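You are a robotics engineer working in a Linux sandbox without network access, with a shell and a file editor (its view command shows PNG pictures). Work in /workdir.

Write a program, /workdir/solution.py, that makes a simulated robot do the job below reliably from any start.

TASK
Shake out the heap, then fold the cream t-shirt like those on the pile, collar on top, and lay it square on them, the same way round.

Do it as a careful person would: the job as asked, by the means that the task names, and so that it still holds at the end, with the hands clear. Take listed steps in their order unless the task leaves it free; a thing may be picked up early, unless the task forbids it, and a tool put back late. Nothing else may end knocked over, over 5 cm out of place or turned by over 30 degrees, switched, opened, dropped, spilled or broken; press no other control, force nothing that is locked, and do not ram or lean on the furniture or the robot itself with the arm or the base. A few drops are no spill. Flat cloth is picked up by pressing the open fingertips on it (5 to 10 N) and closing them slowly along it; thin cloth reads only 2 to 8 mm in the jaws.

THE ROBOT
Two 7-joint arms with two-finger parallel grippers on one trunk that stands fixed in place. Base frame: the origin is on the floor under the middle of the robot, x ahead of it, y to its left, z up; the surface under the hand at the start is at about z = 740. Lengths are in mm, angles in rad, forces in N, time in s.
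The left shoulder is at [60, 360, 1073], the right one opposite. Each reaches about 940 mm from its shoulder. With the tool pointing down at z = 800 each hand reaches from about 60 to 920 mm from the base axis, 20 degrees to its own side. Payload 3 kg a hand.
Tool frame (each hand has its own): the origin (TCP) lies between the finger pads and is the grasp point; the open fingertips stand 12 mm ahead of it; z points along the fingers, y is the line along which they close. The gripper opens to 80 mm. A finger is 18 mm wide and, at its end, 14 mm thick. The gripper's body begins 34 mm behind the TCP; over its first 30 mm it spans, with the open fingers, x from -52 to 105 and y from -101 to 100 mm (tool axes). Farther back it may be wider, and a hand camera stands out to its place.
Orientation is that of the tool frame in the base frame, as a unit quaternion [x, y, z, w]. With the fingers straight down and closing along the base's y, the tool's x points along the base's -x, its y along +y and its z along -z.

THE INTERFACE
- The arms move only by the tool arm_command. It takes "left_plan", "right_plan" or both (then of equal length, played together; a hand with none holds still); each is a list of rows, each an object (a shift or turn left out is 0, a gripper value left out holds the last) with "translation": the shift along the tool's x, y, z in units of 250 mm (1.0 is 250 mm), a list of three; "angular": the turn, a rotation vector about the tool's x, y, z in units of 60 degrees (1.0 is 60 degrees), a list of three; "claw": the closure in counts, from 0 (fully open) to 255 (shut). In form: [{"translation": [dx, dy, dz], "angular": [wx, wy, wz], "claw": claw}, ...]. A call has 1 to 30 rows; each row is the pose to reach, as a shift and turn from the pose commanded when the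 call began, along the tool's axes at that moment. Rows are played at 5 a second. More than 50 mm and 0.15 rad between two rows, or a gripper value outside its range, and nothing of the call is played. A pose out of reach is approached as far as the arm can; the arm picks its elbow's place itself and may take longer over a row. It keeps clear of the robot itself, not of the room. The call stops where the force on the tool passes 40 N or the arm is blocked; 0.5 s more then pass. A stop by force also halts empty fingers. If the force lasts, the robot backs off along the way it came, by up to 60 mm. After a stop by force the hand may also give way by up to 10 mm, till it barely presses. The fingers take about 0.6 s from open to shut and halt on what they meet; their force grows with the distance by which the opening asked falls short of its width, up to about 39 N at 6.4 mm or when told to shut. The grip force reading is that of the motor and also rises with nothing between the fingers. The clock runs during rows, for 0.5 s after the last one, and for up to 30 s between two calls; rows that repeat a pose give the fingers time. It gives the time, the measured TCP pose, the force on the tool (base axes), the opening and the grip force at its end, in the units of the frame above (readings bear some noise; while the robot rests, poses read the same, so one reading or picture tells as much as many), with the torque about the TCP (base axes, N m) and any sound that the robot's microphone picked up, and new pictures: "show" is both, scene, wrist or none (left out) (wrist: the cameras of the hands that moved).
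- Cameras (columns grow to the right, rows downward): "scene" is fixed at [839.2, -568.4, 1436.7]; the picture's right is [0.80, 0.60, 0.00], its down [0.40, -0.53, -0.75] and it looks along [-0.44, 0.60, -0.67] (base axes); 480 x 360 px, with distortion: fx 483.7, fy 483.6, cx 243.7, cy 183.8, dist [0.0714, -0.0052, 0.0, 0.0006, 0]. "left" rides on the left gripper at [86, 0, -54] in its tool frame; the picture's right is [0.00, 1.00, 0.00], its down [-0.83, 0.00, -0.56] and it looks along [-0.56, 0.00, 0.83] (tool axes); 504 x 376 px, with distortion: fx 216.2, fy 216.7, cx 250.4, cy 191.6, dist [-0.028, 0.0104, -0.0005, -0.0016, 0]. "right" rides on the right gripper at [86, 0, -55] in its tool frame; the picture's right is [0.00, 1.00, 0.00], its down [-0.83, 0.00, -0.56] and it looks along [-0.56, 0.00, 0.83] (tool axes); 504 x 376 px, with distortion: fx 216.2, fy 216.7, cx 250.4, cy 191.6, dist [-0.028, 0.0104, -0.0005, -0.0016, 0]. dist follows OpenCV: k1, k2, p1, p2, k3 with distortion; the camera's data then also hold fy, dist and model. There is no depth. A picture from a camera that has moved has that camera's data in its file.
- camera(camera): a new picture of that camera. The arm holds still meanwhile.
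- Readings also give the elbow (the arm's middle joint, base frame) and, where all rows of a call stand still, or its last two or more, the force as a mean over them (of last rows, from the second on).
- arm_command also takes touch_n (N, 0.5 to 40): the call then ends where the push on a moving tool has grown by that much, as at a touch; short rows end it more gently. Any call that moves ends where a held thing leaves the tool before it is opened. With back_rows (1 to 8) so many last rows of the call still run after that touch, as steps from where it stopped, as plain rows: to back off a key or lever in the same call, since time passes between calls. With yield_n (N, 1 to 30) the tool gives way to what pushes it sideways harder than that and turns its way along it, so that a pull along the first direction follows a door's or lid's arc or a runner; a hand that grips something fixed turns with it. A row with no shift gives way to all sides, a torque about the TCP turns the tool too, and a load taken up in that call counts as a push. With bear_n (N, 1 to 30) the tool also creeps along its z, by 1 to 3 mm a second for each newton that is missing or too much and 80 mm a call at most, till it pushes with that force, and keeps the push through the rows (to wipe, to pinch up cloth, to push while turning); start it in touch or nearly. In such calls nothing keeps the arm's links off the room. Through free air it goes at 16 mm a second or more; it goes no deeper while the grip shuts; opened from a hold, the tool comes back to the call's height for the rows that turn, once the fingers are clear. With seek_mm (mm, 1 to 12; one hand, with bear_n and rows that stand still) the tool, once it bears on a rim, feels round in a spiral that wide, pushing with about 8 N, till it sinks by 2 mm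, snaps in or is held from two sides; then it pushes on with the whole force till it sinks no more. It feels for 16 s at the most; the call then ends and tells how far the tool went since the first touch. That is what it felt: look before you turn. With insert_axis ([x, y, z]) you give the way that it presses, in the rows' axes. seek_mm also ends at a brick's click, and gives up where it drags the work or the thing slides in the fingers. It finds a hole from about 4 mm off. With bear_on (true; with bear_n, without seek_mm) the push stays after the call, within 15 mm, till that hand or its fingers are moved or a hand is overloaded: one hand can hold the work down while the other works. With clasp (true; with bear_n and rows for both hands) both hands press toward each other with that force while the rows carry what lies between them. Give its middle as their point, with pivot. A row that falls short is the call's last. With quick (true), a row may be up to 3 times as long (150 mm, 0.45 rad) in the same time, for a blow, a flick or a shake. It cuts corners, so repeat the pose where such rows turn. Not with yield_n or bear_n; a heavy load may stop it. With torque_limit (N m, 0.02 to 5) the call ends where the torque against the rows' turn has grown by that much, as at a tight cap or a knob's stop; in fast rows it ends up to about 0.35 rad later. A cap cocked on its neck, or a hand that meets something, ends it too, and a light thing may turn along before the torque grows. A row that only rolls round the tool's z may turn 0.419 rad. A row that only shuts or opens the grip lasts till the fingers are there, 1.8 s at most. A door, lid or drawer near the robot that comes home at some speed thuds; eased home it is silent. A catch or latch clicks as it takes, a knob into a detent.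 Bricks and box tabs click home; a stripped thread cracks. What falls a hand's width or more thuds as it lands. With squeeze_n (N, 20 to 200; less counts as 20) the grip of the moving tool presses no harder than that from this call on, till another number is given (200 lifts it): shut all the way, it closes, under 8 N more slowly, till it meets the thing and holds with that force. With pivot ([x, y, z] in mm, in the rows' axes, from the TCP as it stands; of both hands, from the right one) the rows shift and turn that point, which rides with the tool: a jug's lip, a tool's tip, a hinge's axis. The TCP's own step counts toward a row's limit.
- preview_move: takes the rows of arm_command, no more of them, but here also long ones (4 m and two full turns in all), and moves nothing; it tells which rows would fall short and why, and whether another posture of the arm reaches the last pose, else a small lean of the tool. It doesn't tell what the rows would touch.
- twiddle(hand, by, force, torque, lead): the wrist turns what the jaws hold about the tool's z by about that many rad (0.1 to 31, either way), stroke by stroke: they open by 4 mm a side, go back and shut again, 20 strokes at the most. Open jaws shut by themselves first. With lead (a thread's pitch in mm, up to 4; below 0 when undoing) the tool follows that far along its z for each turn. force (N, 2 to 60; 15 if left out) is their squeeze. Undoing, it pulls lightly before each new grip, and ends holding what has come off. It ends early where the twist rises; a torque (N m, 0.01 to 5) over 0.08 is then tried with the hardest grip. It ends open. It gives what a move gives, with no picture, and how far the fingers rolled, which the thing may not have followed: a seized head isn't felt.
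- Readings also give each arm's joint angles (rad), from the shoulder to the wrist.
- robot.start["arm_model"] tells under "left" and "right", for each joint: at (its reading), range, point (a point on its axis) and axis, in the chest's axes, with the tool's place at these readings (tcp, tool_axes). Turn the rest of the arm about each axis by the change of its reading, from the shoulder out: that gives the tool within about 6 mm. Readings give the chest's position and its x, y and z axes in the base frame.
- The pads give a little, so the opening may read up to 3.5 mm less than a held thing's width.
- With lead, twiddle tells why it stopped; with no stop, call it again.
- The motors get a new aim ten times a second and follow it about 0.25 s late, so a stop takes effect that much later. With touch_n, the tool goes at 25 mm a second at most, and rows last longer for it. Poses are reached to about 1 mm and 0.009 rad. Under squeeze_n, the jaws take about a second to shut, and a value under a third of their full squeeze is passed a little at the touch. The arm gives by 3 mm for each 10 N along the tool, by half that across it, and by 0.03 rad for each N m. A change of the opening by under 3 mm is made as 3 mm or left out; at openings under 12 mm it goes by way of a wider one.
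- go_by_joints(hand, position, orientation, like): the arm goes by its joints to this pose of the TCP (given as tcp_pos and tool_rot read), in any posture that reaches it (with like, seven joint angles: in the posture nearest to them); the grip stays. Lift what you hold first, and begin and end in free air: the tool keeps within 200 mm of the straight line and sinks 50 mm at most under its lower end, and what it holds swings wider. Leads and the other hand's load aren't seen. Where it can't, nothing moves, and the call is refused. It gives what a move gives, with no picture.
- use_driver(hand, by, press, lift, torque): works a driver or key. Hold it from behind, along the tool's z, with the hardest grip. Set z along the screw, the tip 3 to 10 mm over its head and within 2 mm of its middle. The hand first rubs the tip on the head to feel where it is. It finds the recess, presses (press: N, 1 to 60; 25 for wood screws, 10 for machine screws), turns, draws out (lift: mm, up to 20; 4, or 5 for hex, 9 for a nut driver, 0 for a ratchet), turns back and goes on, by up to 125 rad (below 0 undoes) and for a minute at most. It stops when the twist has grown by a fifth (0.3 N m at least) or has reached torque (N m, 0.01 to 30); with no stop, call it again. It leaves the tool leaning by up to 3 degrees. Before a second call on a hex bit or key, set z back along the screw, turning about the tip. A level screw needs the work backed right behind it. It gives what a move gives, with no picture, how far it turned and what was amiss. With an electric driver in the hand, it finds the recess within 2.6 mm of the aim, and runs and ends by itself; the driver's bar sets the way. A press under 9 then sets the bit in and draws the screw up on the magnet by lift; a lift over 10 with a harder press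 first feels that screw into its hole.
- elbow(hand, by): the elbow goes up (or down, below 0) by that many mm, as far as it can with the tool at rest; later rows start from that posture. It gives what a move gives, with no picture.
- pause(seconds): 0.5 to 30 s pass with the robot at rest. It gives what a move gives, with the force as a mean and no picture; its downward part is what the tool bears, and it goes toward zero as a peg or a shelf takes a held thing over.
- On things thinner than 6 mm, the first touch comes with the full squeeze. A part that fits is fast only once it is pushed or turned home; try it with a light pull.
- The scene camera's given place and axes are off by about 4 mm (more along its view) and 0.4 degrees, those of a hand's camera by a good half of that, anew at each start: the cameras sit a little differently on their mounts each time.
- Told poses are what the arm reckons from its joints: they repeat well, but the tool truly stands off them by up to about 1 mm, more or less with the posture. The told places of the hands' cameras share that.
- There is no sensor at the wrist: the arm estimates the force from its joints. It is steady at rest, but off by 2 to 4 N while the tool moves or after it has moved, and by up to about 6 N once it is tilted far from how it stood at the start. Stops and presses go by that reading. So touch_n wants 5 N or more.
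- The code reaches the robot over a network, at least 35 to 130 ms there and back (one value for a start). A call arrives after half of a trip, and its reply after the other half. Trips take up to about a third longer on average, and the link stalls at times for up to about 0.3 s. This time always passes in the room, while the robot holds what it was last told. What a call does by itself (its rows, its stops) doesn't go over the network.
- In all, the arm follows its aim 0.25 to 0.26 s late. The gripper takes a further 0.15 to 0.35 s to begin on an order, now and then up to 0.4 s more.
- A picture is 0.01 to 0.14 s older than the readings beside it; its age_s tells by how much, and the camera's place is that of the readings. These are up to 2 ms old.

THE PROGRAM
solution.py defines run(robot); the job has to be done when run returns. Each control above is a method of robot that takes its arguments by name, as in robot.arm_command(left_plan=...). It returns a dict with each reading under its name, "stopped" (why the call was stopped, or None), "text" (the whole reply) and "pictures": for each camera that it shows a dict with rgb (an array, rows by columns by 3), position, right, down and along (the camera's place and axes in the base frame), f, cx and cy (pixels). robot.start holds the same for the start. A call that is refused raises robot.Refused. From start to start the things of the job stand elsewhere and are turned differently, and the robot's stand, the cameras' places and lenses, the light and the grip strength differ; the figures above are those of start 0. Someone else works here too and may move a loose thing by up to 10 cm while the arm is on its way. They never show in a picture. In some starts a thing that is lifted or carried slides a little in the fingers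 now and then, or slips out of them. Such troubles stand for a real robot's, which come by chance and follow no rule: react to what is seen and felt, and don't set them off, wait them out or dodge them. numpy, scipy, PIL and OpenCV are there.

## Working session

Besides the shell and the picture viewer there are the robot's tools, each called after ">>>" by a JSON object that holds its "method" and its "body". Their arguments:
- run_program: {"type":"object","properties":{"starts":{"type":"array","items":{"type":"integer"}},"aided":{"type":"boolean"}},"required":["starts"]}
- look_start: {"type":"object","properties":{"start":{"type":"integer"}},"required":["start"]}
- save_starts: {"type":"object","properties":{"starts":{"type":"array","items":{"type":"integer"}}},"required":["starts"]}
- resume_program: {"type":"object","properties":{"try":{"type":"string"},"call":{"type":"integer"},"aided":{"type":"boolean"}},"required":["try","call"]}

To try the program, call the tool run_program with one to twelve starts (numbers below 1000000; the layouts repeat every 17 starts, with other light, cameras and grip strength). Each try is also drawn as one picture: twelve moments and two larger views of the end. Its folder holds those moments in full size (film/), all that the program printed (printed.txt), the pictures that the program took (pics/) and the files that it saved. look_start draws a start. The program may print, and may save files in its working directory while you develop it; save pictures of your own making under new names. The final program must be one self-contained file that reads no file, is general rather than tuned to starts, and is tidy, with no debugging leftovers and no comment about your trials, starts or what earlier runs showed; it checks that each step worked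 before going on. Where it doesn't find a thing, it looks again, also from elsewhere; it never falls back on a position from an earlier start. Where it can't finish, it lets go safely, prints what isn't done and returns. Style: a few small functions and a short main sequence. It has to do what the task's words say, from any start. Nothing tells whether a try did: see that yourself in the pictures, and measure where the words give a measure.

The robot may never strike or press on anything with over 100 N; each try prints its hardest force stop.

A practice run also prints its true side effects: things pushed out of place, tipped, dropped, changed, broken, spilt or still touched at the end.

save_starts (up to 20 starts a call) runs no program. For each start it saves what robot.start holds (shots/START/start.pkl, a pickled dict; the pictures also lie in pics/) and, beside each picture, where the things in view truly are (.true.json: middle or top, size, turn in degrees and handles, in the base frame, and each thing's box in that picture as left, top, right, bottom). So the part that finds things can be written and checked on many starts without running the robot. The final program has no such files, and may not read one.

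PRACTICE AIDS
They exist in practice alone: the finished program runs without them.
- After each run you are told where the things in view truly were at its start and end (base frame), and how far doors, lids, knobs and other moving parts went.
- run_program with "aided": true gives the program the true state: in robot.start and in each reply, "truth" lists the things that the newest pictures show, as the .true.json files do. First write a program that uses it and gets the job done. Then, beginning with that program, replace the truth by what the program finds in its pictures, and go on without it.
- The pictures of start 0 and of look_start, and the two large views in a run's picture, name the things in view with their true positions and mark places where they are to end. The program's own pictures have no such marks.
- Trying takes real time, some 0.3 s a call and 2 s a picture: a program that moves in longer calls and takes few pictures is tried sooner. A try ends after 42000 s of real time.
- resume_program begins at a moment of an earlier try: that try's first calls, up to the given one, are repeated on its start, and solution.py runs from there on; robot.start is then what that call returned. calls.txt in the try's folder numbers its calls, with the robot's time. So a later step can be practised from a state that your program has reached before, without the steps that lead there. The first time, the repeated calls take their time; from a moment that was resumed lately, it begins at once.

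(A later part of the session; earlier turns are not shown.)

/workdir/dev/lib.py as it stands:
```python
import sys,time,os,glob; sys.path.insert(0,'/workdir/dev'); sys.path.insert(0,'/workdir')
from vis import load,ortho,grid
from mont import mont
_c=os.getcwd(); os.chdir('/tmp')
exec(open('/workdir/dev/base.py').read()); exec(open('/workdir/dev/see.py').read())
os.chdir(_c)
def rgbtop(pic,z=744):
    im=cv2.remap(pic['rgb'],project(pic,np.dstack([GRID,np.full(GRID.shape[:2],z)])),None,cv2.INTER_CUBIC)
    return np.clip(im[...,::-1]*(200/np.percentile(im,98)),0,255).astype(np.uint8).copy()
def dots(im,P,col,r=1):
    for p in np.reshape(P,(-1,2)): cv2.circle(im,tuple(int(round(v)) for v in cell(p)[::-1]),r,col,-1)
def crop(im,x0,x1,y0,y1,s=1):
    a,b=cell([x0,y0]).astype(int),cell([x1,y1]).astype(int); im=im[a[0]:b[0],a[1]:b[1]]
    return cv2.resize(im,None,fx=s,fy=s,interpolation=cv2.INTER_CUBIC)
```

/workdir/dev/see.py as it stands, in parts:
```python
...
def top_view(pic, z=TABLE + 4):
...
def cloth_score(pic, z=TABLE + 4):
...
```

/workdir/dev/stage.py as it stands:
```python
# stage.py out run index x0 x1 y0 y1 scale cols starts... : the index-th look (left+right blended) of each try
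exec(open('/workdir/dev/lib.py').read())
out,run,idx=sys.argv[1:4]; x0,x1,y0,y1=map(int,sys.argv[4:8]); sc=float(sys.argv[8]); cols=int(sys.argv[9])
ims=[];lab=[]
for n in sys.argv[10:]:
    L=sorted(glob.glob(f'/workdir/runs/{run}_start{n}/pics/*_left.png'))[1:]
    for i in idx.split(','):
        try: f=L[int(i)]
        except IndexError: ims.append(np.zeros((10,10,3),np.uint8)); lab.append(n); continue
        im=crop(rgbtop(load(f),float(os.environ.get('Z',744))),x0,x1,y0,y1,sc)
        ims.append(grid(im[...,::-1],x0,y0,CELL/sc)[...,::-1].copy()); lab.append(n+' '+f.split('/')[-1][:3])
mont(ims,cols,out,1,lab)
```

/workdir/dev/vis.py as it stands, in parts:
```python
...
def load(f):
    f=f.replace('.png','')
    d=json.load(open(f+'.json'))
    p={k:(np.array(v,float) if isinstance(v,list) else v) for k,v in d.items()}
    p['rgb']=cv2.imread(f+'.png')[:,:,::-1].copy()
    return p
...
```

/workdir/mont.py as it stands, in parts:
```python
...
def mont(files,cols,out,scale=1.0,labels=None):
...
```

```bash
cd /workdir && cat dev/vis.py mont.py dev/kin.py; cat dev/var.py; ls runs/019_start0 runs/019_start0/pics runs/020_start5/pics; cat runs/019_start0/log.txt
```

```text
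import json,glob,os,numpy as np,cv2
def load(f):
    f=f.replace('.png','')
    d=json.load(open(f+'.json'))
    p={k:(np.array(v,float) if isinstance(v,list) else v) for k,v in d.items()}
    p['rgb']=cv2.imread(f+'.png')[:,:,::-1].copy()
    return p
def project(pic,P):
    d=np.asarray(P,float)-pic['position']
    z=d@pic['along']; ok=z>20; z=np.where(ok,z,1)
    x=d@pic['right']/z; y=d@pic['down']/z
    k1,k2,p1,p2,k3=pic['dist']; r=x*x+y*y
    ok&=r<3
    s=1+k1*r+k2*r*r+k3*r**3
    u=pic['f']*(x*s+2*p1*x*y+p2*(r+2*x*x))+pic['cx']
    v=pic['fy']*(y*s+p1*(r+2*y*y)+2*p2*x*y)+pic['cy']
    return np.where(ok[...,None],np.stack([u,v],-1),-1000)
def ortho(pic,x0,x1,y0,y1,z=742,res=1.0):
    X,Y=np.meshgrid(np.arange(x0,x1,res),np.arange(y0,y1,res),indexing='ij')
    uv=project(pic,np.stack([X,Y,np.full_like(X,z,dtype=float)],-1)).astype(np.float32)
    return cv2.remap(pic['rgb'],uv[...,0],uv[...,1],cv2.INTER_CUBIC)
def grid(im,x0,y0,res,step=100):
    im=im.copy()
    for x in range(int(np.ceil(x0/step))*step,int(x0+im.shape[0]*res),step):
        r=int((x-x0)/res); cv2.line(im,(0,r),(12,r),(255,255,0),1); cv2.putText(im,str(x),(14,r+4),0,0.4,(255,255,0),1)
        for y in range(int(np.ceil(y0/step))*step,int(y0+im.shape[1]*res),step):
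            cv2.drawMarker(im,(int((y-y0)/res),r),(0,200,255),0,5,1)
    for y in range(int(np.ceil(y0/step))*step,int(y0+im.shape[1]*res),step):
        c=int((y-y0)/res); cv2.putText(im,str(y),(c-14,12),0,0.4,(255,255,0),1)
    return im
def save(f,rgb): cv2.imwrite(f,np.ascontiguousarray(rgb[:,:,::-1]))
import sys,cv2,numpy as np
def mont(files,cols,out,scale=1.0,labels=None):
    ims=[cv2.imread(f) if isinstance(f,str) else f for f in files]
    h=max(i.shape[0] for i in ims);w=max(i.shape[1] for i in ims)
    rows=(len(ims)+cols-1)//cols
    M=np.zeros((rows*h,cols*w,3),np.uint8)
    for k,i in enumerate(ims):
        r,c=divmod(k,cols);M[r*h:r*h+i.shape[0],c*w:c*w+i.shape[1]]=i
        if labels: cv2.putText(M,str(labels[k]),(c*w+4,r*h+16),0,0.55,(0,255,255),2)
    if scale!=1: M=cv2.resize(M,None,fx=scale,fy=scale,interpolation=cv2.INTER_AREA if scale<1 else cv2.INTER_CUBIC)
    cv2.imwrite(out,M)
if __name__=='__main__':
    mont(sys.argv[4:],int(sys.argv[2]),sys.argv[1],float(sys.argv[3]),[f.split('/')[-1] for f in sys.argv[4:]])
import pickle,numpy as np,sys
sys.path.insert(0,'/workdir/dev')
import os; _c=os.getcwd(); os.chdir('/tmp')
from base import *
os.chdir(_c)
from scipy.optimize import least_squares
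ST=pickle.load(open('/workdir/shots/0/start.pkl','rb'))
CH=np.array([0,0,1073.])
def rod(a,t):
    K=np.array([[0,-a[2],a[1]],[a[2],0,-a[0]],[-a[1],a[0],0]]); return np.eye(3)+np.sin(t)*K+(1-np.cos(t))*K@K
def fk(h,q,full=False):
    m=ST['arm_model'][h]; R=np.eye(3); t=np.zeros(3); pts=[];axs=[]
    for i in range(7):
        a=np.array(m['axis'][i]); a/=np.linalg.norm(a); p=np.array(m['point'][i])
        pts.append(R@p+t+CH); axs.append(R@a)
        r=rod(a,q[i]-m['at'][i]); t=R@(p-r@p)+t; R=R@r
    P=R@np.array(m['tcp'])+t+CH; Rt=R@np.array(m['tool_axes']).T
    return (P,Rt,np.array(pts),np.array(axs)) if full else (P,Rt)
def ik(h,p,r,q0=None,n=80):
    r=rotation(r); m=ST['arm_model'][h]; lo,hi=np.array(m['range']).T
    qn=np.array([0,0,0,2.0,0,1.2,0.0])
    q=np.array(qn if q0 is None else q0,float)
    for i in range(n):
        P,R,pts,axs=fk(h,q,True)
        e=np.r_[(np.array(p)-P)/300,Rot.from_matrix(r.as_matrix()@R.T).as_rotvec()]
        J=np.vstack([np.cross(axs,P-pts).T/300,axs.T])
        free=np.ones(7)
        for _ in range(2):
            Jf=J*free
            d=Jf.T@np.linalg.solve(Jf@Jf.T+0.003*np.eye(6),e)
            free=free*~(((q<=lo+1e-6)&(d<0))|((q>=hi-1e-6)&(d>0)))
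        d*=min(1,0.3/(np.abs(d).max()+1e-9))
        q=np.clip(q+d,lo,hi)
        if np.abs(e).max()<1e-3: break
    return q,np.linalg.norm(e[:3])*300,np.linalg.norm(e[3:])
VAR={(515.4, 361.5, 1078.3): (14, 'away', 100, 1, 'tucks', 106, 'spine'), (576.4, 344.5, 1079.4): (31, 'away', 100, 0, 'merged', 106, 'spine'), (585.7, 337.5, 1054.8): (48, 'away', 115, 1, 'merged', 100, 'spine'), (513.8, 418.6, 1050.4): (65, 'away', 115, 0, 'tucks', 100, 'spine'), (415.7, 343.5, 1083.8): (82, 'away', 85, 0, 'tucks', 110, 'R'), (517.1, 349.6, 1023.2): (99, 'away', 100, 1, 'merged', 110, 'R'), (511.4, 375.2, 1034.6): (116, 'toward', 100, 0, 'tucks', 106, 'spine'), (538.1, 442.2, 1089.7): (133, 'toward', 85, 1, 'merged', 106, 'spine'), (438.2, 348.9, 1083.6): (150, 'away', 125, 1, 'tucks', 106, 'spine'), (347.2, 391.2, 1079.2): (4, 'away', 100, 0, 'A', 100, ''), (429.5, 401.6, 1043.6): (21, 'away', 115, 0, 'A', 95, ''), (419.4, 363.5, 1042.9): (38, 'toward', 100, 0, 'A', 100, '')}
runs/019_start0:
calls.txt
film
film.png
log.txt
pics
printed.txt
solution.py
text.txt

runs/019_start0/pics:
000_left.json
000_left.png
000_right.json
000_right.png
000_scene.json
000_scene.png
002_left.json
002_left.png
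003_right.json
003_right.png
006_left.json
006_left.png
007_right.json
007_right.png
011_right.json
011_right.png

runs/020_start5/pics:
000_left.json
000_left.png
000_right.json
000_right.png
000_scene.json
000_scene.png
002_left.json
002_left.png
003_right.json
003_right.png
006_left.json
006_left.png
007_right.json
007_right.png
011_right.json
011_right.png
[2.6 r5] l [369, 330, 1149] w80.0 g0.0 f[-0.2, -0.9, -0.8] r [440, -300, 1150] w80.0 g0.1 f[0.6, -1.3, -0.1] 
pic left
pic right
HEAP {'name': 'cream t-shirt', 'centre': [598.0, -161.0, 773.0], 'corners': [[513.0, -218.0, 776.0], [637.0, -287.0, 752.0], [715.0, -121.0, 742.0], [538.0, -62.0, 749.0]], 'top_z': 831.0, 'own_corners': [[569.0, -204.0, 775.0], [561.0, -180.0, 741.0], [608.0, -122.0, 741.0], [614.0, -280.0, 751.0]], 'lies_open': 0.17, 'neck': [661.0, -173.0, 742.0]}
[6.0 r7] l [561, 29, 1080] w80.0 g0.0 f[-1.5, 0.1, -1.0] r [560, -350, 1080] w80.0 g0.1 f[-0.5, -0.8, 1.8] 
pic left
pic right
[9.3 r7] l [421, 380, 1098] w80.0 g0.0 f[-1.2, -1.1, -0.4] 
[12.5 r8] r [563, -515, 1080] w80.0 g0.1 f[-1.6, -1.1, 1.0] 
pic right
PILE [([543.0, -515.0, 771.0], -81.0), ([555.0, -504.0, 750.0], -84.0)]
```

```bash
cd /workdir && cat runs/017_start48/log.txt | cut -c1-260; ls runs/017_start48 runs/017_start48/pics
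```

```text
VARIANT 48 away 115 1 merged 100 spine
TRUTH [536, 53, 775] [520, 71, 741] [541, 143, 741] [607, -1, 751] [608, 117, 742] 0.17 832.0
== heap
[3.8 r31] l [608, 8, 770] w55.1 g0.1 f[-2.6, -1.6, 1.1] r [400, -330, 1100] w79.9 g0.1 f[-2.3, -0.1, -0.2] 
[4.7 r67] l [607, 10, 757] w55.1 g0.1 f[-0.6, -0.6, 2.5] 
[7.4 r226] l [606, 10, 756] w4.1 g40.3 f[-1.6, 0.6, 3.1] 
[13.9 r337] l [470, 57, 1520] w3.7 g40.3 f[-1.4, 1.3, 1.2] r [359, -240, 1030] w79.9 g0.3 f[-1.7, 1.6, -0.9] 
[15.8 r86] l [470, 58, 1519] w3.7 g40.2 f[-2.6, -0.4, 1.4] 
== air
pic right
TRUTH [442, 27, 1187] [549, 52, 1018] [485, 24, 1050] [472, 80, 1509] [431, 30, 1290] 0.1 1541.0
[19.2 r136] r [548, 61, 1039] w79.9 g0.1 f[-2.4, -1.2, 1.5] 
[20.7 r66] r [548, 61, 1039] w2.2 g40.6 f[-0.6, -1.2, 2.2] 
== diag
[26.8 r262] l [729, 362, 776] w3.7 g39.8 f[-0.8, 1.2, 1.0] r [730, -162, 776] w2.2 g40.0 f[-1.6, 1.1, -0.7] 
[28.3 r65] l [729, 362, 777] w40.0 g0.0 f[-1.5, 1.8, 0.1] r [730, -161, 778] w40.3 g0.2 f[-0.8, 0.4, -1.4] 
[31.4 r37] l [486, 307, 1100] w79.5 g0.1 f[-0.2, 0.7, 1.1] r [486, -50, 1101] w79.9 g0.2 f[-0.5, 1.0, -1.8] 
unwind left [1.04, -0.56, -0.8, 2.37, -0.43, 1.22, -0.74] [0.417, -0.396, -0.269, 2.396, -0.115, 1.127, -1.002] 1.8
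unwind right [1.28, -0.1, -0.63, 2.09, -0.06, 1.14, -0.54] [0.808, -0.084, -0.176, 2.086, -0.01, 1.136, -0.579] 2.0
pic left
pic right
TRUTH [522, 83, 742] [729, -179, 748] [455, -7, 741] [756, 383, 752] [529, 250, 742] 0.61 780.0
collar [524. 267. 137.] 3.8 1
== shoulders
edge left 4
edge right 7
[39.7 r30] l [672, 342, 769] w37.7 g0.1 f[0.1, 0.1, 0.7] r [455, 113, 770] w35.1 g0.1 f[-1.2, 0.4, 0.0] 
[42.0 r66] l [680, 328, 754] w2.6 g17.9 f[-1.6, 1.7, 5.2] r [470, 110, 754] w2.6 g15.7 f[-5.2, 1.0, 5.9] 
[45.9 r115] l [398, 306, 1227] w2.6 g18.3 f[-0.8, -0.8, 1.5] r [244, 37, 1228] w2.2 g15.9 f[-1.5, -0.9, -0.2] 
[48.7 r92] l [398, 305, 1227] w2.6 g17.7 f[-2.0, 0.4, 0.8] r [245, 37, 1228] w2.2 g16.1 f[-1.8, -1.0, -0.5] 
pic scene
TRUTH [408, 316, 790] [252, 15, 784] [198, -17, 1127] [472, 307, 1154] [282, 186, 1189] 0.16 1236.0
[52.9 r132] l [740, 109, 772] w2.6 g18.3 f[-1.2, -0.1, 1.2] r [584, -161, 772] w2.2 g15.9 f[-1.5, 0.0, -0.4] 
[54.5 r55] l [740, 109, 773] w30.3 g0.0 f[-2.6, -0.9, 1.0] r [584, -162, 773] w30.3 g0.0 f[-1.2, 0.4, 0.0] 
[57.7 r53] l [550, 245, 1100] w79.5 g0.0 f[-1.2, 0.2, 1.3] r [484, -130, 1100] w79.9 g0.1 f[-0.6, 0.1, -1.0] 
pic left
pic right
TRUTH [387, 328, 742] [225, 29, 739] [498, -151, 741] [734, 155, 741] [704, -59, 742] 0.93 767.0
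widths [343, 340, 343, 339]
== side
line [ 619. -117.] [265.  88.]
[62.3 r54] l [264, 89, 771] w43.7 g0.1 f[0.3, -0.7, 1.1] r [618, -117, 770] w45.9 g0.0 f[-0.8, 0.5, -0.6] 
[74.8 r384] l [265, 88, 755] w3.3 g12.3 f[-2.3, 1.2, 7.2] r [620, -116, 754] w4.1 g14.4 f[-1.5, 0.9, 7.0] 
[78.0 r87] l [284, 128, 1148] w3.3 g12.1 f[0.1, -0.3, 1.4] r [644, -79, 1147] w4.1 g13.2 f[-0.1, -0.5, -1.6] 
pic scene
TRUTH [268, 122, 875] [272, 120, 1083] [586, -65, 984] [601, -47, 781] [681, -78, 1051] 0.13 1152.0
[82.8 r118] l [261, 87, 770] w3.3 g11.8 f[-0.7, 0.0, 1.7] r [620, -122, 770] w3.7 g13.0 f[-2.3, -0.9, -1.4] 
[84.4 r40] l [261, 87, 771] w30.3 g0.1 f[-0.8, -0.1, 0.7] r [620, -122, 771] w30.0 g0.0 f[-2.6, -0.6, -1.3] 
[87.2 r30] l [549, 246, 1050] w79.9 g0.1 f[-1.3, 0.6, 0.0] r [483, -129, 1050] w79.9 g0.0 f[-3.3, -0.2, -1.0] 
pic left
pic right
TRUTH [306, 185, 742] [274, 126, 752] [641, 35, 747] [578, -72, 741] [698, -70, 742] 0.52 766.0
== last
widths [201, 198, 194, 189, 193]
length 488.0
[90.2 r6] l [541, 123, 775] w50.3 g0.2 f[-1.7, -0.6, -0.3] r [458, -18, 775] w50.0 g0.0 f[0.1, 0.2, -0.9] 
[98.8 r336] l [541, 122, 756] w6.3 g16.0 f[-0.9, 0.0, 7.9] r [461, -19, 756] w4.4 g39.9 f[0.3, -0.9, 8.1] 
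[103.5 r176] l [659, -217, 1061] w5.9 g15.8 f[-1.4, 0.1, 2.1] r [692, -382, 1062] w4.4 g40.2 f[-0.7, 1.4, -2.1] 
pic scene
TRUTH [664, -262, 832] [676, -376, 816] [697, -309, 880] [685, -320, 887] [700, -287, 831] 0.1 1070.0
[106.9 r133] l [412, -270, 818] w6.3 g15.2 f[-0.8, 0.5, 0.7] r [445, -433, 816] w4.4 g39.7 f[-0.6, -1.4, 0.3] 
== end
[108.5 r54] l [411, -270, 818] w35.1 g0.1 f[-1.0, -0.2, -0.4] r [446, -433, 818] w35.1 g0.0 f[-1.2, -1.3, 0.1] 
[111.4 r41] l [479, -148, 1081] w79.9 g0.1 f[1.4, 1.3, 0.4] r [481, -507, 1079] w79.9 g0.1 f[-2.0, -1.0, -1.3] 
pic left
pic right
TRUTH [627, -270, 791] [657, -399, 803] [602, -333, 796] [591, -345, 793] [646, -300, 785] 0.29 832.0
pic scene
TRUTH [627, -270, 791] [657, -399, 803] [602, -333, 796] [591, -345, 793] [646, -300, 785] 0.29 832.0
runs/017_start48:
calls.txt
film
film.png
log.txt
pics
printed.txt
solution.py
text.txt

runs/017_start48/pics:
000_left.json
000_left.png
000_right.json
000_right.png
000_scene.json
000_scene.png
008_right.json
008_right.png
019_left.json
019_left.png
020_right.json
020_right.png
027_scene.json
027_scene.png
032_left.json
032_left.png
033_right.json
033_right.png
039_scene.json
039_scene.png
044_left.json
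044_left.png
045_right.json
045_right.png
051_scene.json
051_scene.png
056_left.json
056_left.png
057_right.json
057_right.png
058_scene.json
058_scene.png
```

View /workdir/runs/017_start48/film.png

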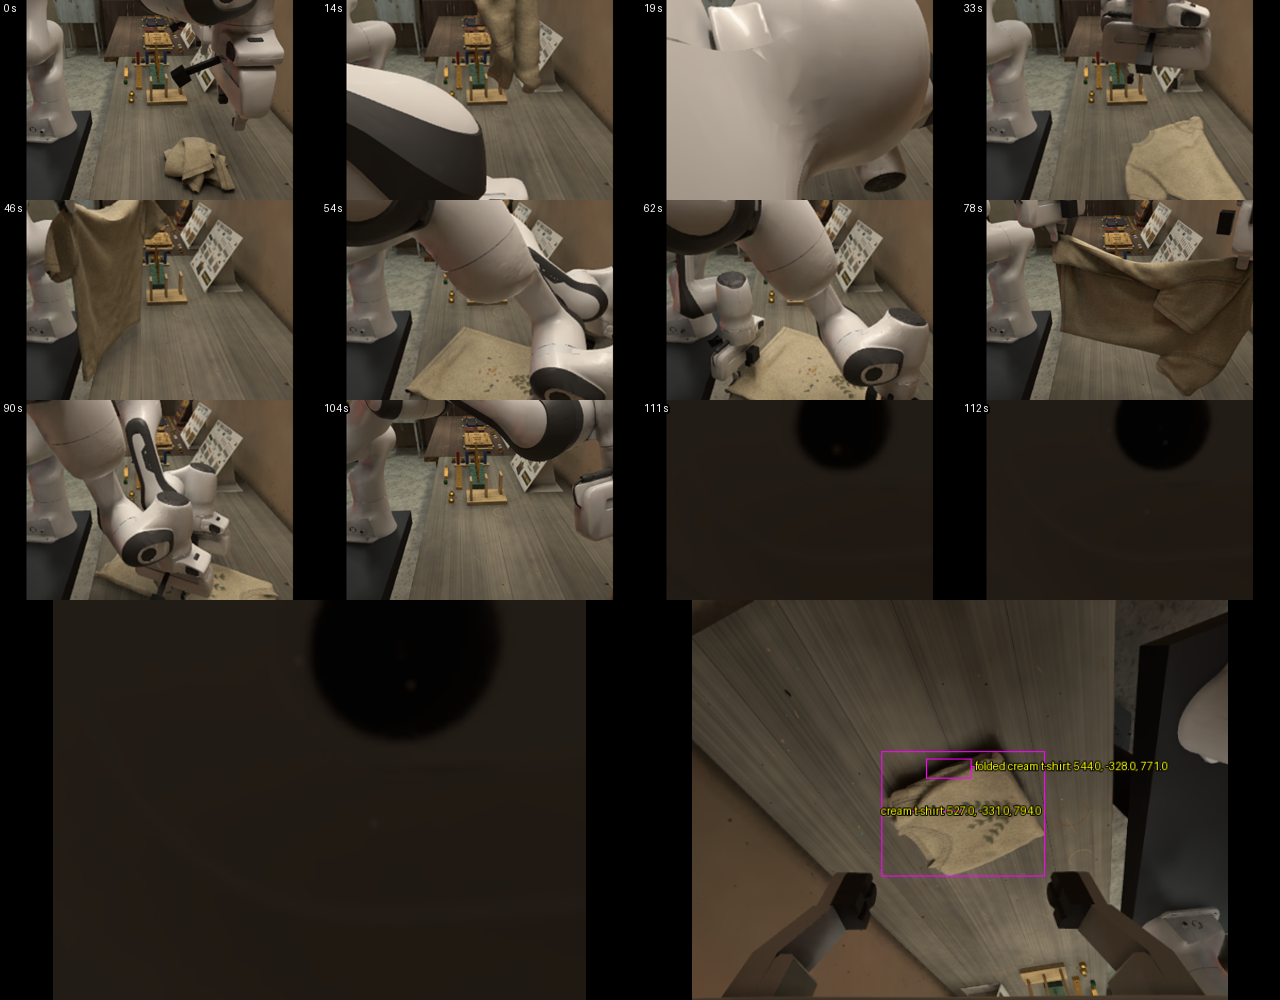

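```bash
cd /workdir && cat > /tmp/sv.py <<'E'
exec(open('/workdir/dev/lib.py').read())
runs={}
for d in sorted(glob.glob('/workdir/runs/019_*')+glob.glob('/workdir/runs/020_*')):
    n=int(d.split('start')[1]); runs.setdefault(n%17,[]).append(d)
ims=[];lab=[]
for k in (0,5,7,10,14,3):
    d=runs[k][0]; P=sorted(glob.glob(d+'/pics/*.png'))[3:]
    for f in P[:2]:
        ims.append(cv2.imread(f)); lab.append(f'{k} '+f.split('/')[-1])
mont(ims,4,'/tmp/a.png',0.9,lab)
print({k:[x.split('/')[-1] for x in v] for k,v in sorted(runs.items())})
E
python3 /tmp/sv.py
```

```text
{0: ['019_start0'], 1: ['020_start18'], 2: ['019_start2'], 3: ['019_start3'], 4: ['019_start4', '020_start21', '020_start38'], 5: ['020_start5'], 6: ['019_start6', '020_start6'], 7: ['019_start7'], 8: ['020_start8'], 9: ['019_start9'], 10: ['019_start10'], 11: ['019_start11'], 12: ['020_start12'], 13: ['019_start13'], 14: ['019_start14', '020_start31', '020_start48', '020_start65'], 15: ['019_start15', '020_start15'], 16: ['020_start16']}
```

View /tmp/a.png

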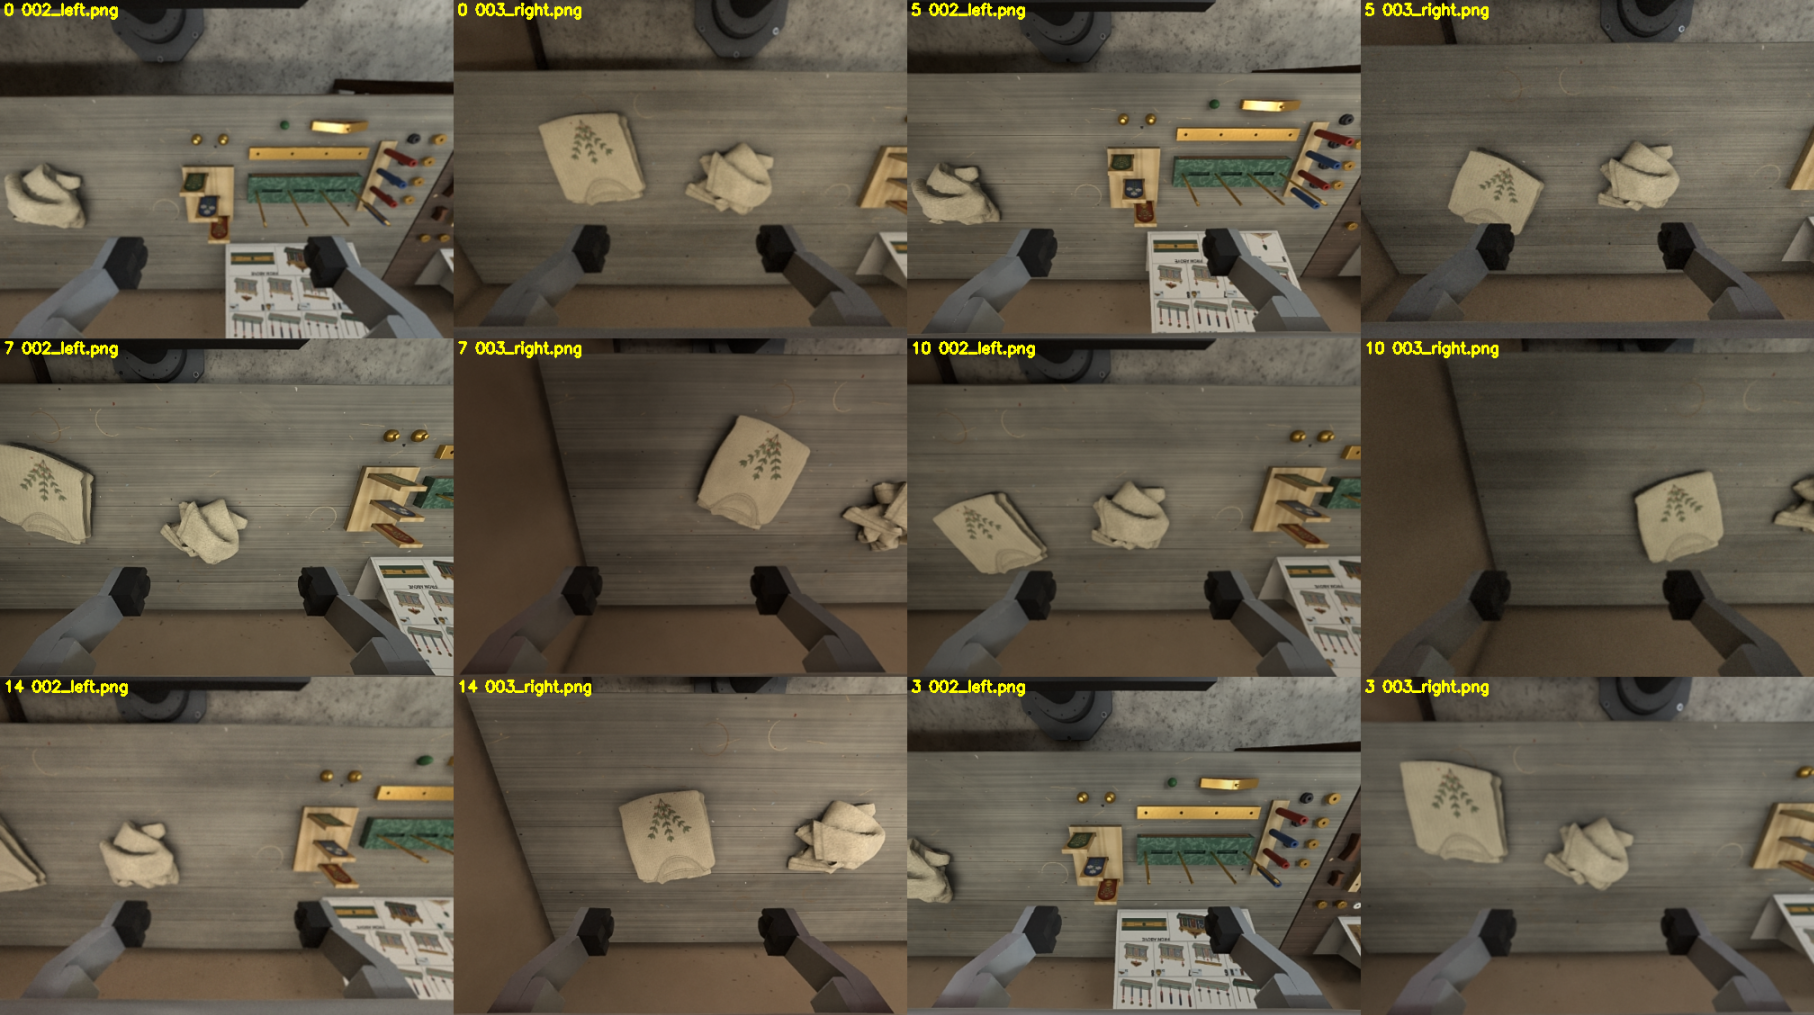

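```bash
cd /workdir && sed -n 30,153p dev/e6.py | cut -c1-220; head -1 runs/015_*/log.txt | grep -v '^$' | paste - - | cut -c1-150
```

```text
def low(h,p,yaw):
    d=p[:2]-vec(60,360*SIDE[h]); return tool(yaw,np.clip((np.linalg.norm(d)-450)/6,0,22),heading(d))
def seq(*hs): return {h:[k[h] for k in hs] for h in hs[0]}
def run(robot):
    A = Arms(robot)
    n,sd,sg,vg,el,vc=VAR[tuple(robot.start['left_tcp_pos'])]
    log('VARIANT',n,sd,sg,vg,el,vc)
    s=1; home,away='left','right'; X=vec(1,0)
    x0=235; yh=-150; yc=90
    t = shirt(A)
    pile=[t for t in robot.start['truth'] if 'folded' in t['name'] and t['centre'][2]>760]
    pile=pile[0] if pile else {'centre':[544,-327,771],'yaw':-78}
    c3, nk = np.array(t['own_corners'][3]), np.array(t['neck'])
    d=U(nk-c3); yaw=heading(d)+8; g=c3[:2]+d*10
    yaw=min(yaw,mid_yaw(home,g)+140)
    H=vec(470,s*60,1520)
    def sidepose(tip,dist,off,lean): return (tip+vec(off,-s*dist,0),tool(90*s,lean,90*s))
    tag(A,'heap')
    A.go(**{home:[(P3(g,850),tool(yaw),80),(P3(g,770),None)],away:([400,-s*330,1100],tool(90*s,50,90*s))})
    A.go(**{home:(P3(g,756),None)})
    A.go(**{home:(None,None,255)})
    RH=tool(-90*s,55,-40*s)
    A.go(**{home:[(P3(g,950),None),(H,RH)],away:sidepose(H-vec(0,0,490),300,-110,75)},soft=True)
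    shake(A,[home],(0,0,-110),1)
    tag(A,'air')
    G=[H-vec(0,0,490)]*5
    c=truth(A,away,G)
    tip=c[1]+vec(0,0,20)
    A.go(**{away:[sidepose(tip,150,40,90),sidepose(tip,70,0,100),sidepose(tip,-8,0,100)]},soft=True)
    A.go(**{away:(None,None,255)})
    tag(A,'diag')
    ym=yh+s*240; xh=x0+370
    def hold(x,z,y0,y1,lean=15,dx=0,dz=0,tw=0): return {away:([x,y0,z],tool(90*s+tw*s,lean,90*s)),home:([x+dx,y1,z+dz],tool(-90*s-tw*s,lean,-90*s))}
    w=257
    A.go(**seq(hold(xh-50,1100,ym-s*190,ym+s*190,50,dz=150),hold(xh,1090,ym-s*240,ym+s*240,20),hold(x0+490,1050,ym-s*w,ym+s*w),hold(x0+130,775,ym-s*w,ym+s*w,10)),soft=True)
    release(A,HANDS,40)
    c=look(A,520,130,[[0,0,0],[0,0,0],[654,-29,0],[351,369,0],[559,237,0]],1100)
    tag(A,'shoulders')
    nk=c[4][:2]
    d3,d2=way(171),way(-71)
    e3,e2=nk+vec(-49,56)+d3*sd,nk+vec(39,-25)+d2*sd
    if sg=='scoop':
        scoop(A,{'left':(e3,-perp(d3),25,tool(-9)),'right':(e2,perp(d2),25,tool(109))})
        yl,yr=-90,90
    else:
        scoop(A,{'left':(e3+perp(d3)*13+d3*18,d3,20,tool(81)),'right':(e2-perp(d2)*13+d2*18,d2,20,tool(199-180))},gap=18)
        yl,yr=0,0
    half=58+sd*0.86-12
    def sh(x,z,hw,out=12,fwd=0): return {h:(vec(x,yc+SIDE[h]*hw,z),np.r_[y,fwd,-SIDE[h]*out]) for h,y in (('left',yl),('right',yr))}
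    A.go(**seq({h:(A.pos(h)+vec(0,0,120),None) for h in HANDS},sh(560,1290,half-3,20)),soft=True)
    A.go(**sh(560,1290,half+12,20),step=8,touch_n=5)
    half=abs(A.pos('left')[1]-A.pos('right')[1])/2-3; log('half',half)
    shake(A,HANDS,(80,0,0))
    c=truth(A,'scene',G)
    xs=325
    A.go(**seq(sh(790,1230,half),sh(780,1160,half),sh(xs+50,785,half,8),sh(xs,768,half,8,10)),soft=True,step=45)
    release(A,HANDS)
    FL=[[735,yc-170,0],[735,yc+170,0],[416,yc+253,0],[416,yc-253,0],[275,yc,0]]
    c=look(A,520,yc,FL,1100)
    m=(c[0]+c[1])[:2]/2; T=U(c[4][:2]-m); Lc=np.linalg.norm(c[4][:2]-m); log('L',Lc,'W',np.linalg.norm(c[0]-c[1]))
    if np.linalg.norm(c[0]-c[1])<250 or Lc<380: log('not flat'); return
    top=c[4][:2]+T*14; half=105
    for hem,slv in ((0,3),(1,2)):
        tag(A,'side')
        u=perp(T); u*=np.sign(u@(c[hem][:2]-m))
        far,near=('left','right') if u[1]>0 else ('right','left')
        e0=c[hem][:2]+T*20
        if vg=='tip': e1,b1,gp,p1=c[slv][:2],30,10,top-T*156+u*226
        else: e1,b1,gp=top-T*140+u*185,28,10; p1=e1-u*25
        # cameras away from each other
        t0=tool(heading(-T))
        scoop(A,{near:(e1,u,b1,t0)},also={far:(vec(600,yc+SIDE[far]*420,1150),t0)})
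        q0=e0-u*19; r0=(q0-top)@u-half; r1=(p1-top)@u-half
        A.go(**{near:(P3(p1-u*5,797),low(near,p1,t0[0])),far:(P3(e0+u*110,900),t0)})
        scoop(A,{far:(e0,u,22,t0)},high=815)
        ways={far:arc(q0,q0-2*r0*u,0.85*r0,773 if el else 768,t0,np.r_[t0[0],u*el*0.6],z0=762)}
        ways[near]=[(P3(q,max(q[2],800) if i<3 else q[2]),low(near,q,t0[0])*(1 if el or i<5 else vec(1,0,0))) for i,(q,_) in enumerate(arc(p1,p1-2*r1*u,0.85*r1,785 if el else 772,t0,t0,z0=762))]
        A.go(**ways,step=35,soft=True)
        release(A,HANDS,25)
        gc=[g.copy() for g in c]
        for i in (hem,slv): gc[i][:2]-=2*((gc[i][:2]-top)@u-half)*u
        c=look(A,520,yc,gc,z=1050)
    tag(A,'collar')
    E=-T; top=c[4][:2]+T*14; hem=(c[0]+c[1])[:2]/2; hem=top+E*((hem-top)@E); hw=86
    P=pair(P3(top+E*15,0),E,hw)
    scoop(A,{h:(p[:2],T,44,t) for h,(p,t) in P.items()},z=760)
    p=top+E*56
    pc=np.array(pile['centre'][:2]); F=way(pile['yaw']+90)
    def on(e,z,fwd=0,hw=hw): return pair(P3(pc+F*e,z),F,hw,8,fwd)
    if vc=='R':
        A.go(**seq(*[pair(P3(p+E*a,z),E,hw) for a,z in ((15,850),(80,980),(200,1100),(330,1190),(370,1260))]),soft=True)
        A.go(**on(123,1260),soft=True,hold=2)
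        truth(A,'scene',c)
        A.go(**seq(on(123,1205),on(-105,1000),on(-60,975),on(10,910),on(50,850,-8),on(66,815,-15)),soft=True,step=35)
    else:
        q=hem+E*(8-56); r=(q-p)@E/2
        A.go(**seq(*[pair(w,E,hw,8,t[1]) for w,t in arc(p,q,0.85*r,782,vec(0,0,0),vec(0,-12,0),8,762)]),soft=True,step=40)
        release(A,HANDS,30)
        c=look(A,560,yc,[c[0],c[1],c[2],c[3],P3(hem,0)],z=1080)
        tag(A,'carry')
        spine=(c[4][:2]+E*14+hem)/2-E*((hem-top)@E/2)
        spine=top+E*((spine-top)@E); log('spine',spine)
        if vc=='Q':
            scoop(A,{h:(p[:2],T,36,t) for h,(p,t) in pair(P3(spine,0),E,84).items()},z=763,gap=18,force=8)
            A.go(**seq(*[pair(P3(spine+E*a,z),E,84) for a,z in ((40,830),(100,930),(190,1010),(210,1070))]),soft=True)
            A.go(**on(132,1070,hw=84),soft=True,hold=2)
            truth(A,'scene',c)
            A.go(**seq(on(132,1005,hw=84),on(-75,825,hw=84),on(-92,815,12,hw=84)),soft=True,step=35)
        elif vc=='Q2':
            scoop(A,{h:(p[:2],E,56,t) for h,(p,t) in pair(P3(hem,0),E,84).items()},z=763,gap=14,force=8)
            A.go(**seq(*[pair(P3(hem-E*a,z),E,84) for a,z in ((60,830),(110,910),(190,980),(210,1040))]),soft=True)
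            A.go(**on(-130,1040,hw=84),soft=True,hold=2)
            truth(A,'scene',c)
            A.go(**seq(on(-130,975,hw=84),on(45,825,hw=84),on(64,815,-12,hw=84)),soft=True,step=35)
        else:
            A.go(left=([400,420,1150],tool(-45),0))
            scoop(A,{'right':(spine,T,36,tool(heading(E)+90))},z=763,gap=18,force=8)
            A.go(right=[(P3(spine+E*a,z),None) for a,z in ((40,830),(100,930),(190,1010),(210,1070))],soft=True)
            A.go(right=(P3(pc+F*132,1070),tool(heading(F)+90)),left=(P3(pc+vec(-20,430),1000),tool(-90,50,-90)),soft=True,hold=2)
            truth(A,'left',c)
            A.go(right=[(P3(pc+F*132,1005),None),(P3(pc-F*75,825),None),(P3(pc-F*92,815),None)],soft=True,step=35)
    tag(A,'end')
    release(A,HANDS if vc!='V' else ['right'],40)
    look(A,540,-250,c,z=1050)
==> runs/015_start116/log.txt <==	VARIANT 116 85 scoop tip 25 Q
==> runs/015_start133/log.txt <==	VARIANT 133 70 scoop tip 0 Q2
==> runs/015_start14/log.txt <==	VARIANT 14 70 scoop tip 25 R
==> runs/015_start150/log.txt <==	VARIANT 150 100 scoop tip 25 Q2
==> runs/015_start167/log.txt <==	VARIANT 167 70 scoop pit 0 Q2
==> runs/015_start184/log.txt <==	VARIANT 184 85 scoop tip 25 V
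==> runs/015_start201/log.txt <==	VARIANT 201 120 scoop tip 25 Q2
==> runs/015_start31/log.txt <==	VARIANT 31 100 scoop tip 25 R
==> runs/015_start48/log.txt <==	VARIANT 48 100 ridge tip 0 R
==> runs/015_start65/log.txt <==	VARIANT 65 100 scoop pit 0 R
==> runs/015_start82/log.txt <==	VARIANT 82 70 scoop tip 25 Q
==> runs/015_start99/log.txt <==	VARIANT 99 100 scoop tip 0 Q
```

```bash
cd /workdir && Z=790 python3 dev/stage.py /tmp/a.png 017 -1 340 760 -540 -120 2 4 48 133 150 116 14 31 65 82; cat runs/017_start48/printed.txt | head -40
```

```text
(no output)
```

View /tmp/a.png

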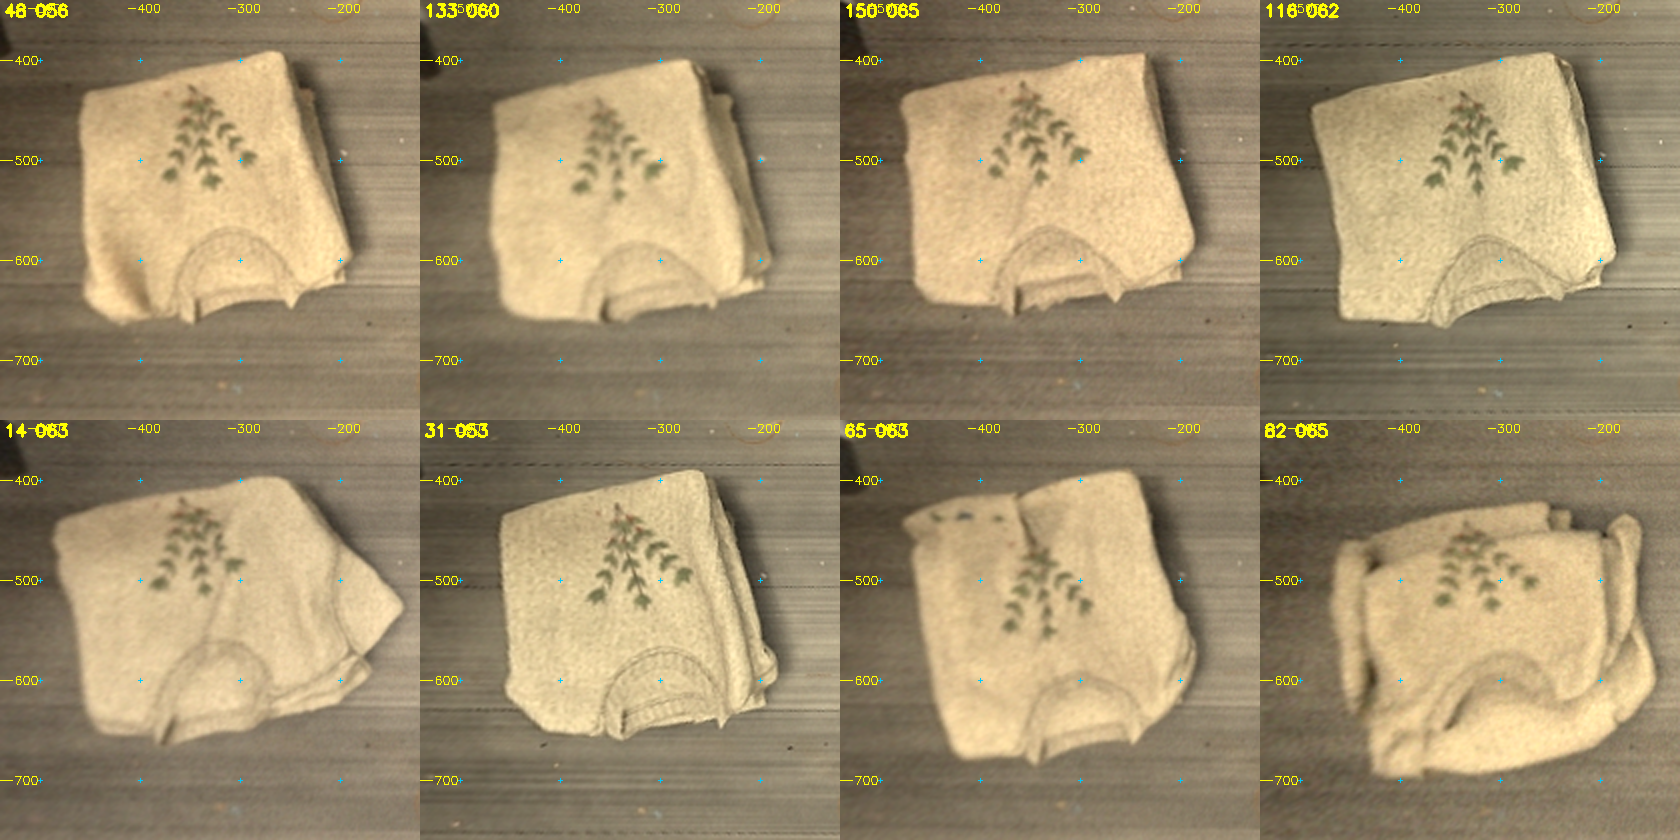

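```bash
cd /workdir && cat > /tmp/sv.py <<'E'
exec(open('/workdir/dev/lib.py').read())
runs={}
for d in sorted(glob.glob('/workdir/runs/019_*')+glob.glob('/workdir/runs/020_*')):
    n=int(d.split('start')[1]); runs.setdefault(n%17,[]).append(d)
ims=[];lab=[]
for k in (0,8,7,14):
    d=runs[k][0]; P=[load(f) for f in sorted(glob.glob(d+'/pics/*.png'))[3:]]
    for p in P[:2]:
        l,y,ins=top_view(p)
        ims.append(rgbtop(p)*ins[...,None]); lab.append(k)
    for p in P[:2]:
        s,ins=cloth_score(p)
        l,y,ins=top_view(p)
        ims.append(np.clip(np.dstack([s*200+30]*2+[(y-np.median(y[ins]))*400]),0,255).astype(np.uint8)*ins[...,None]); lab.append(k)
mont(ims,4,'/tmp/a.png',0.62,lab)
E
python3 /tmp/sv.py
```

```text
(no output)
```

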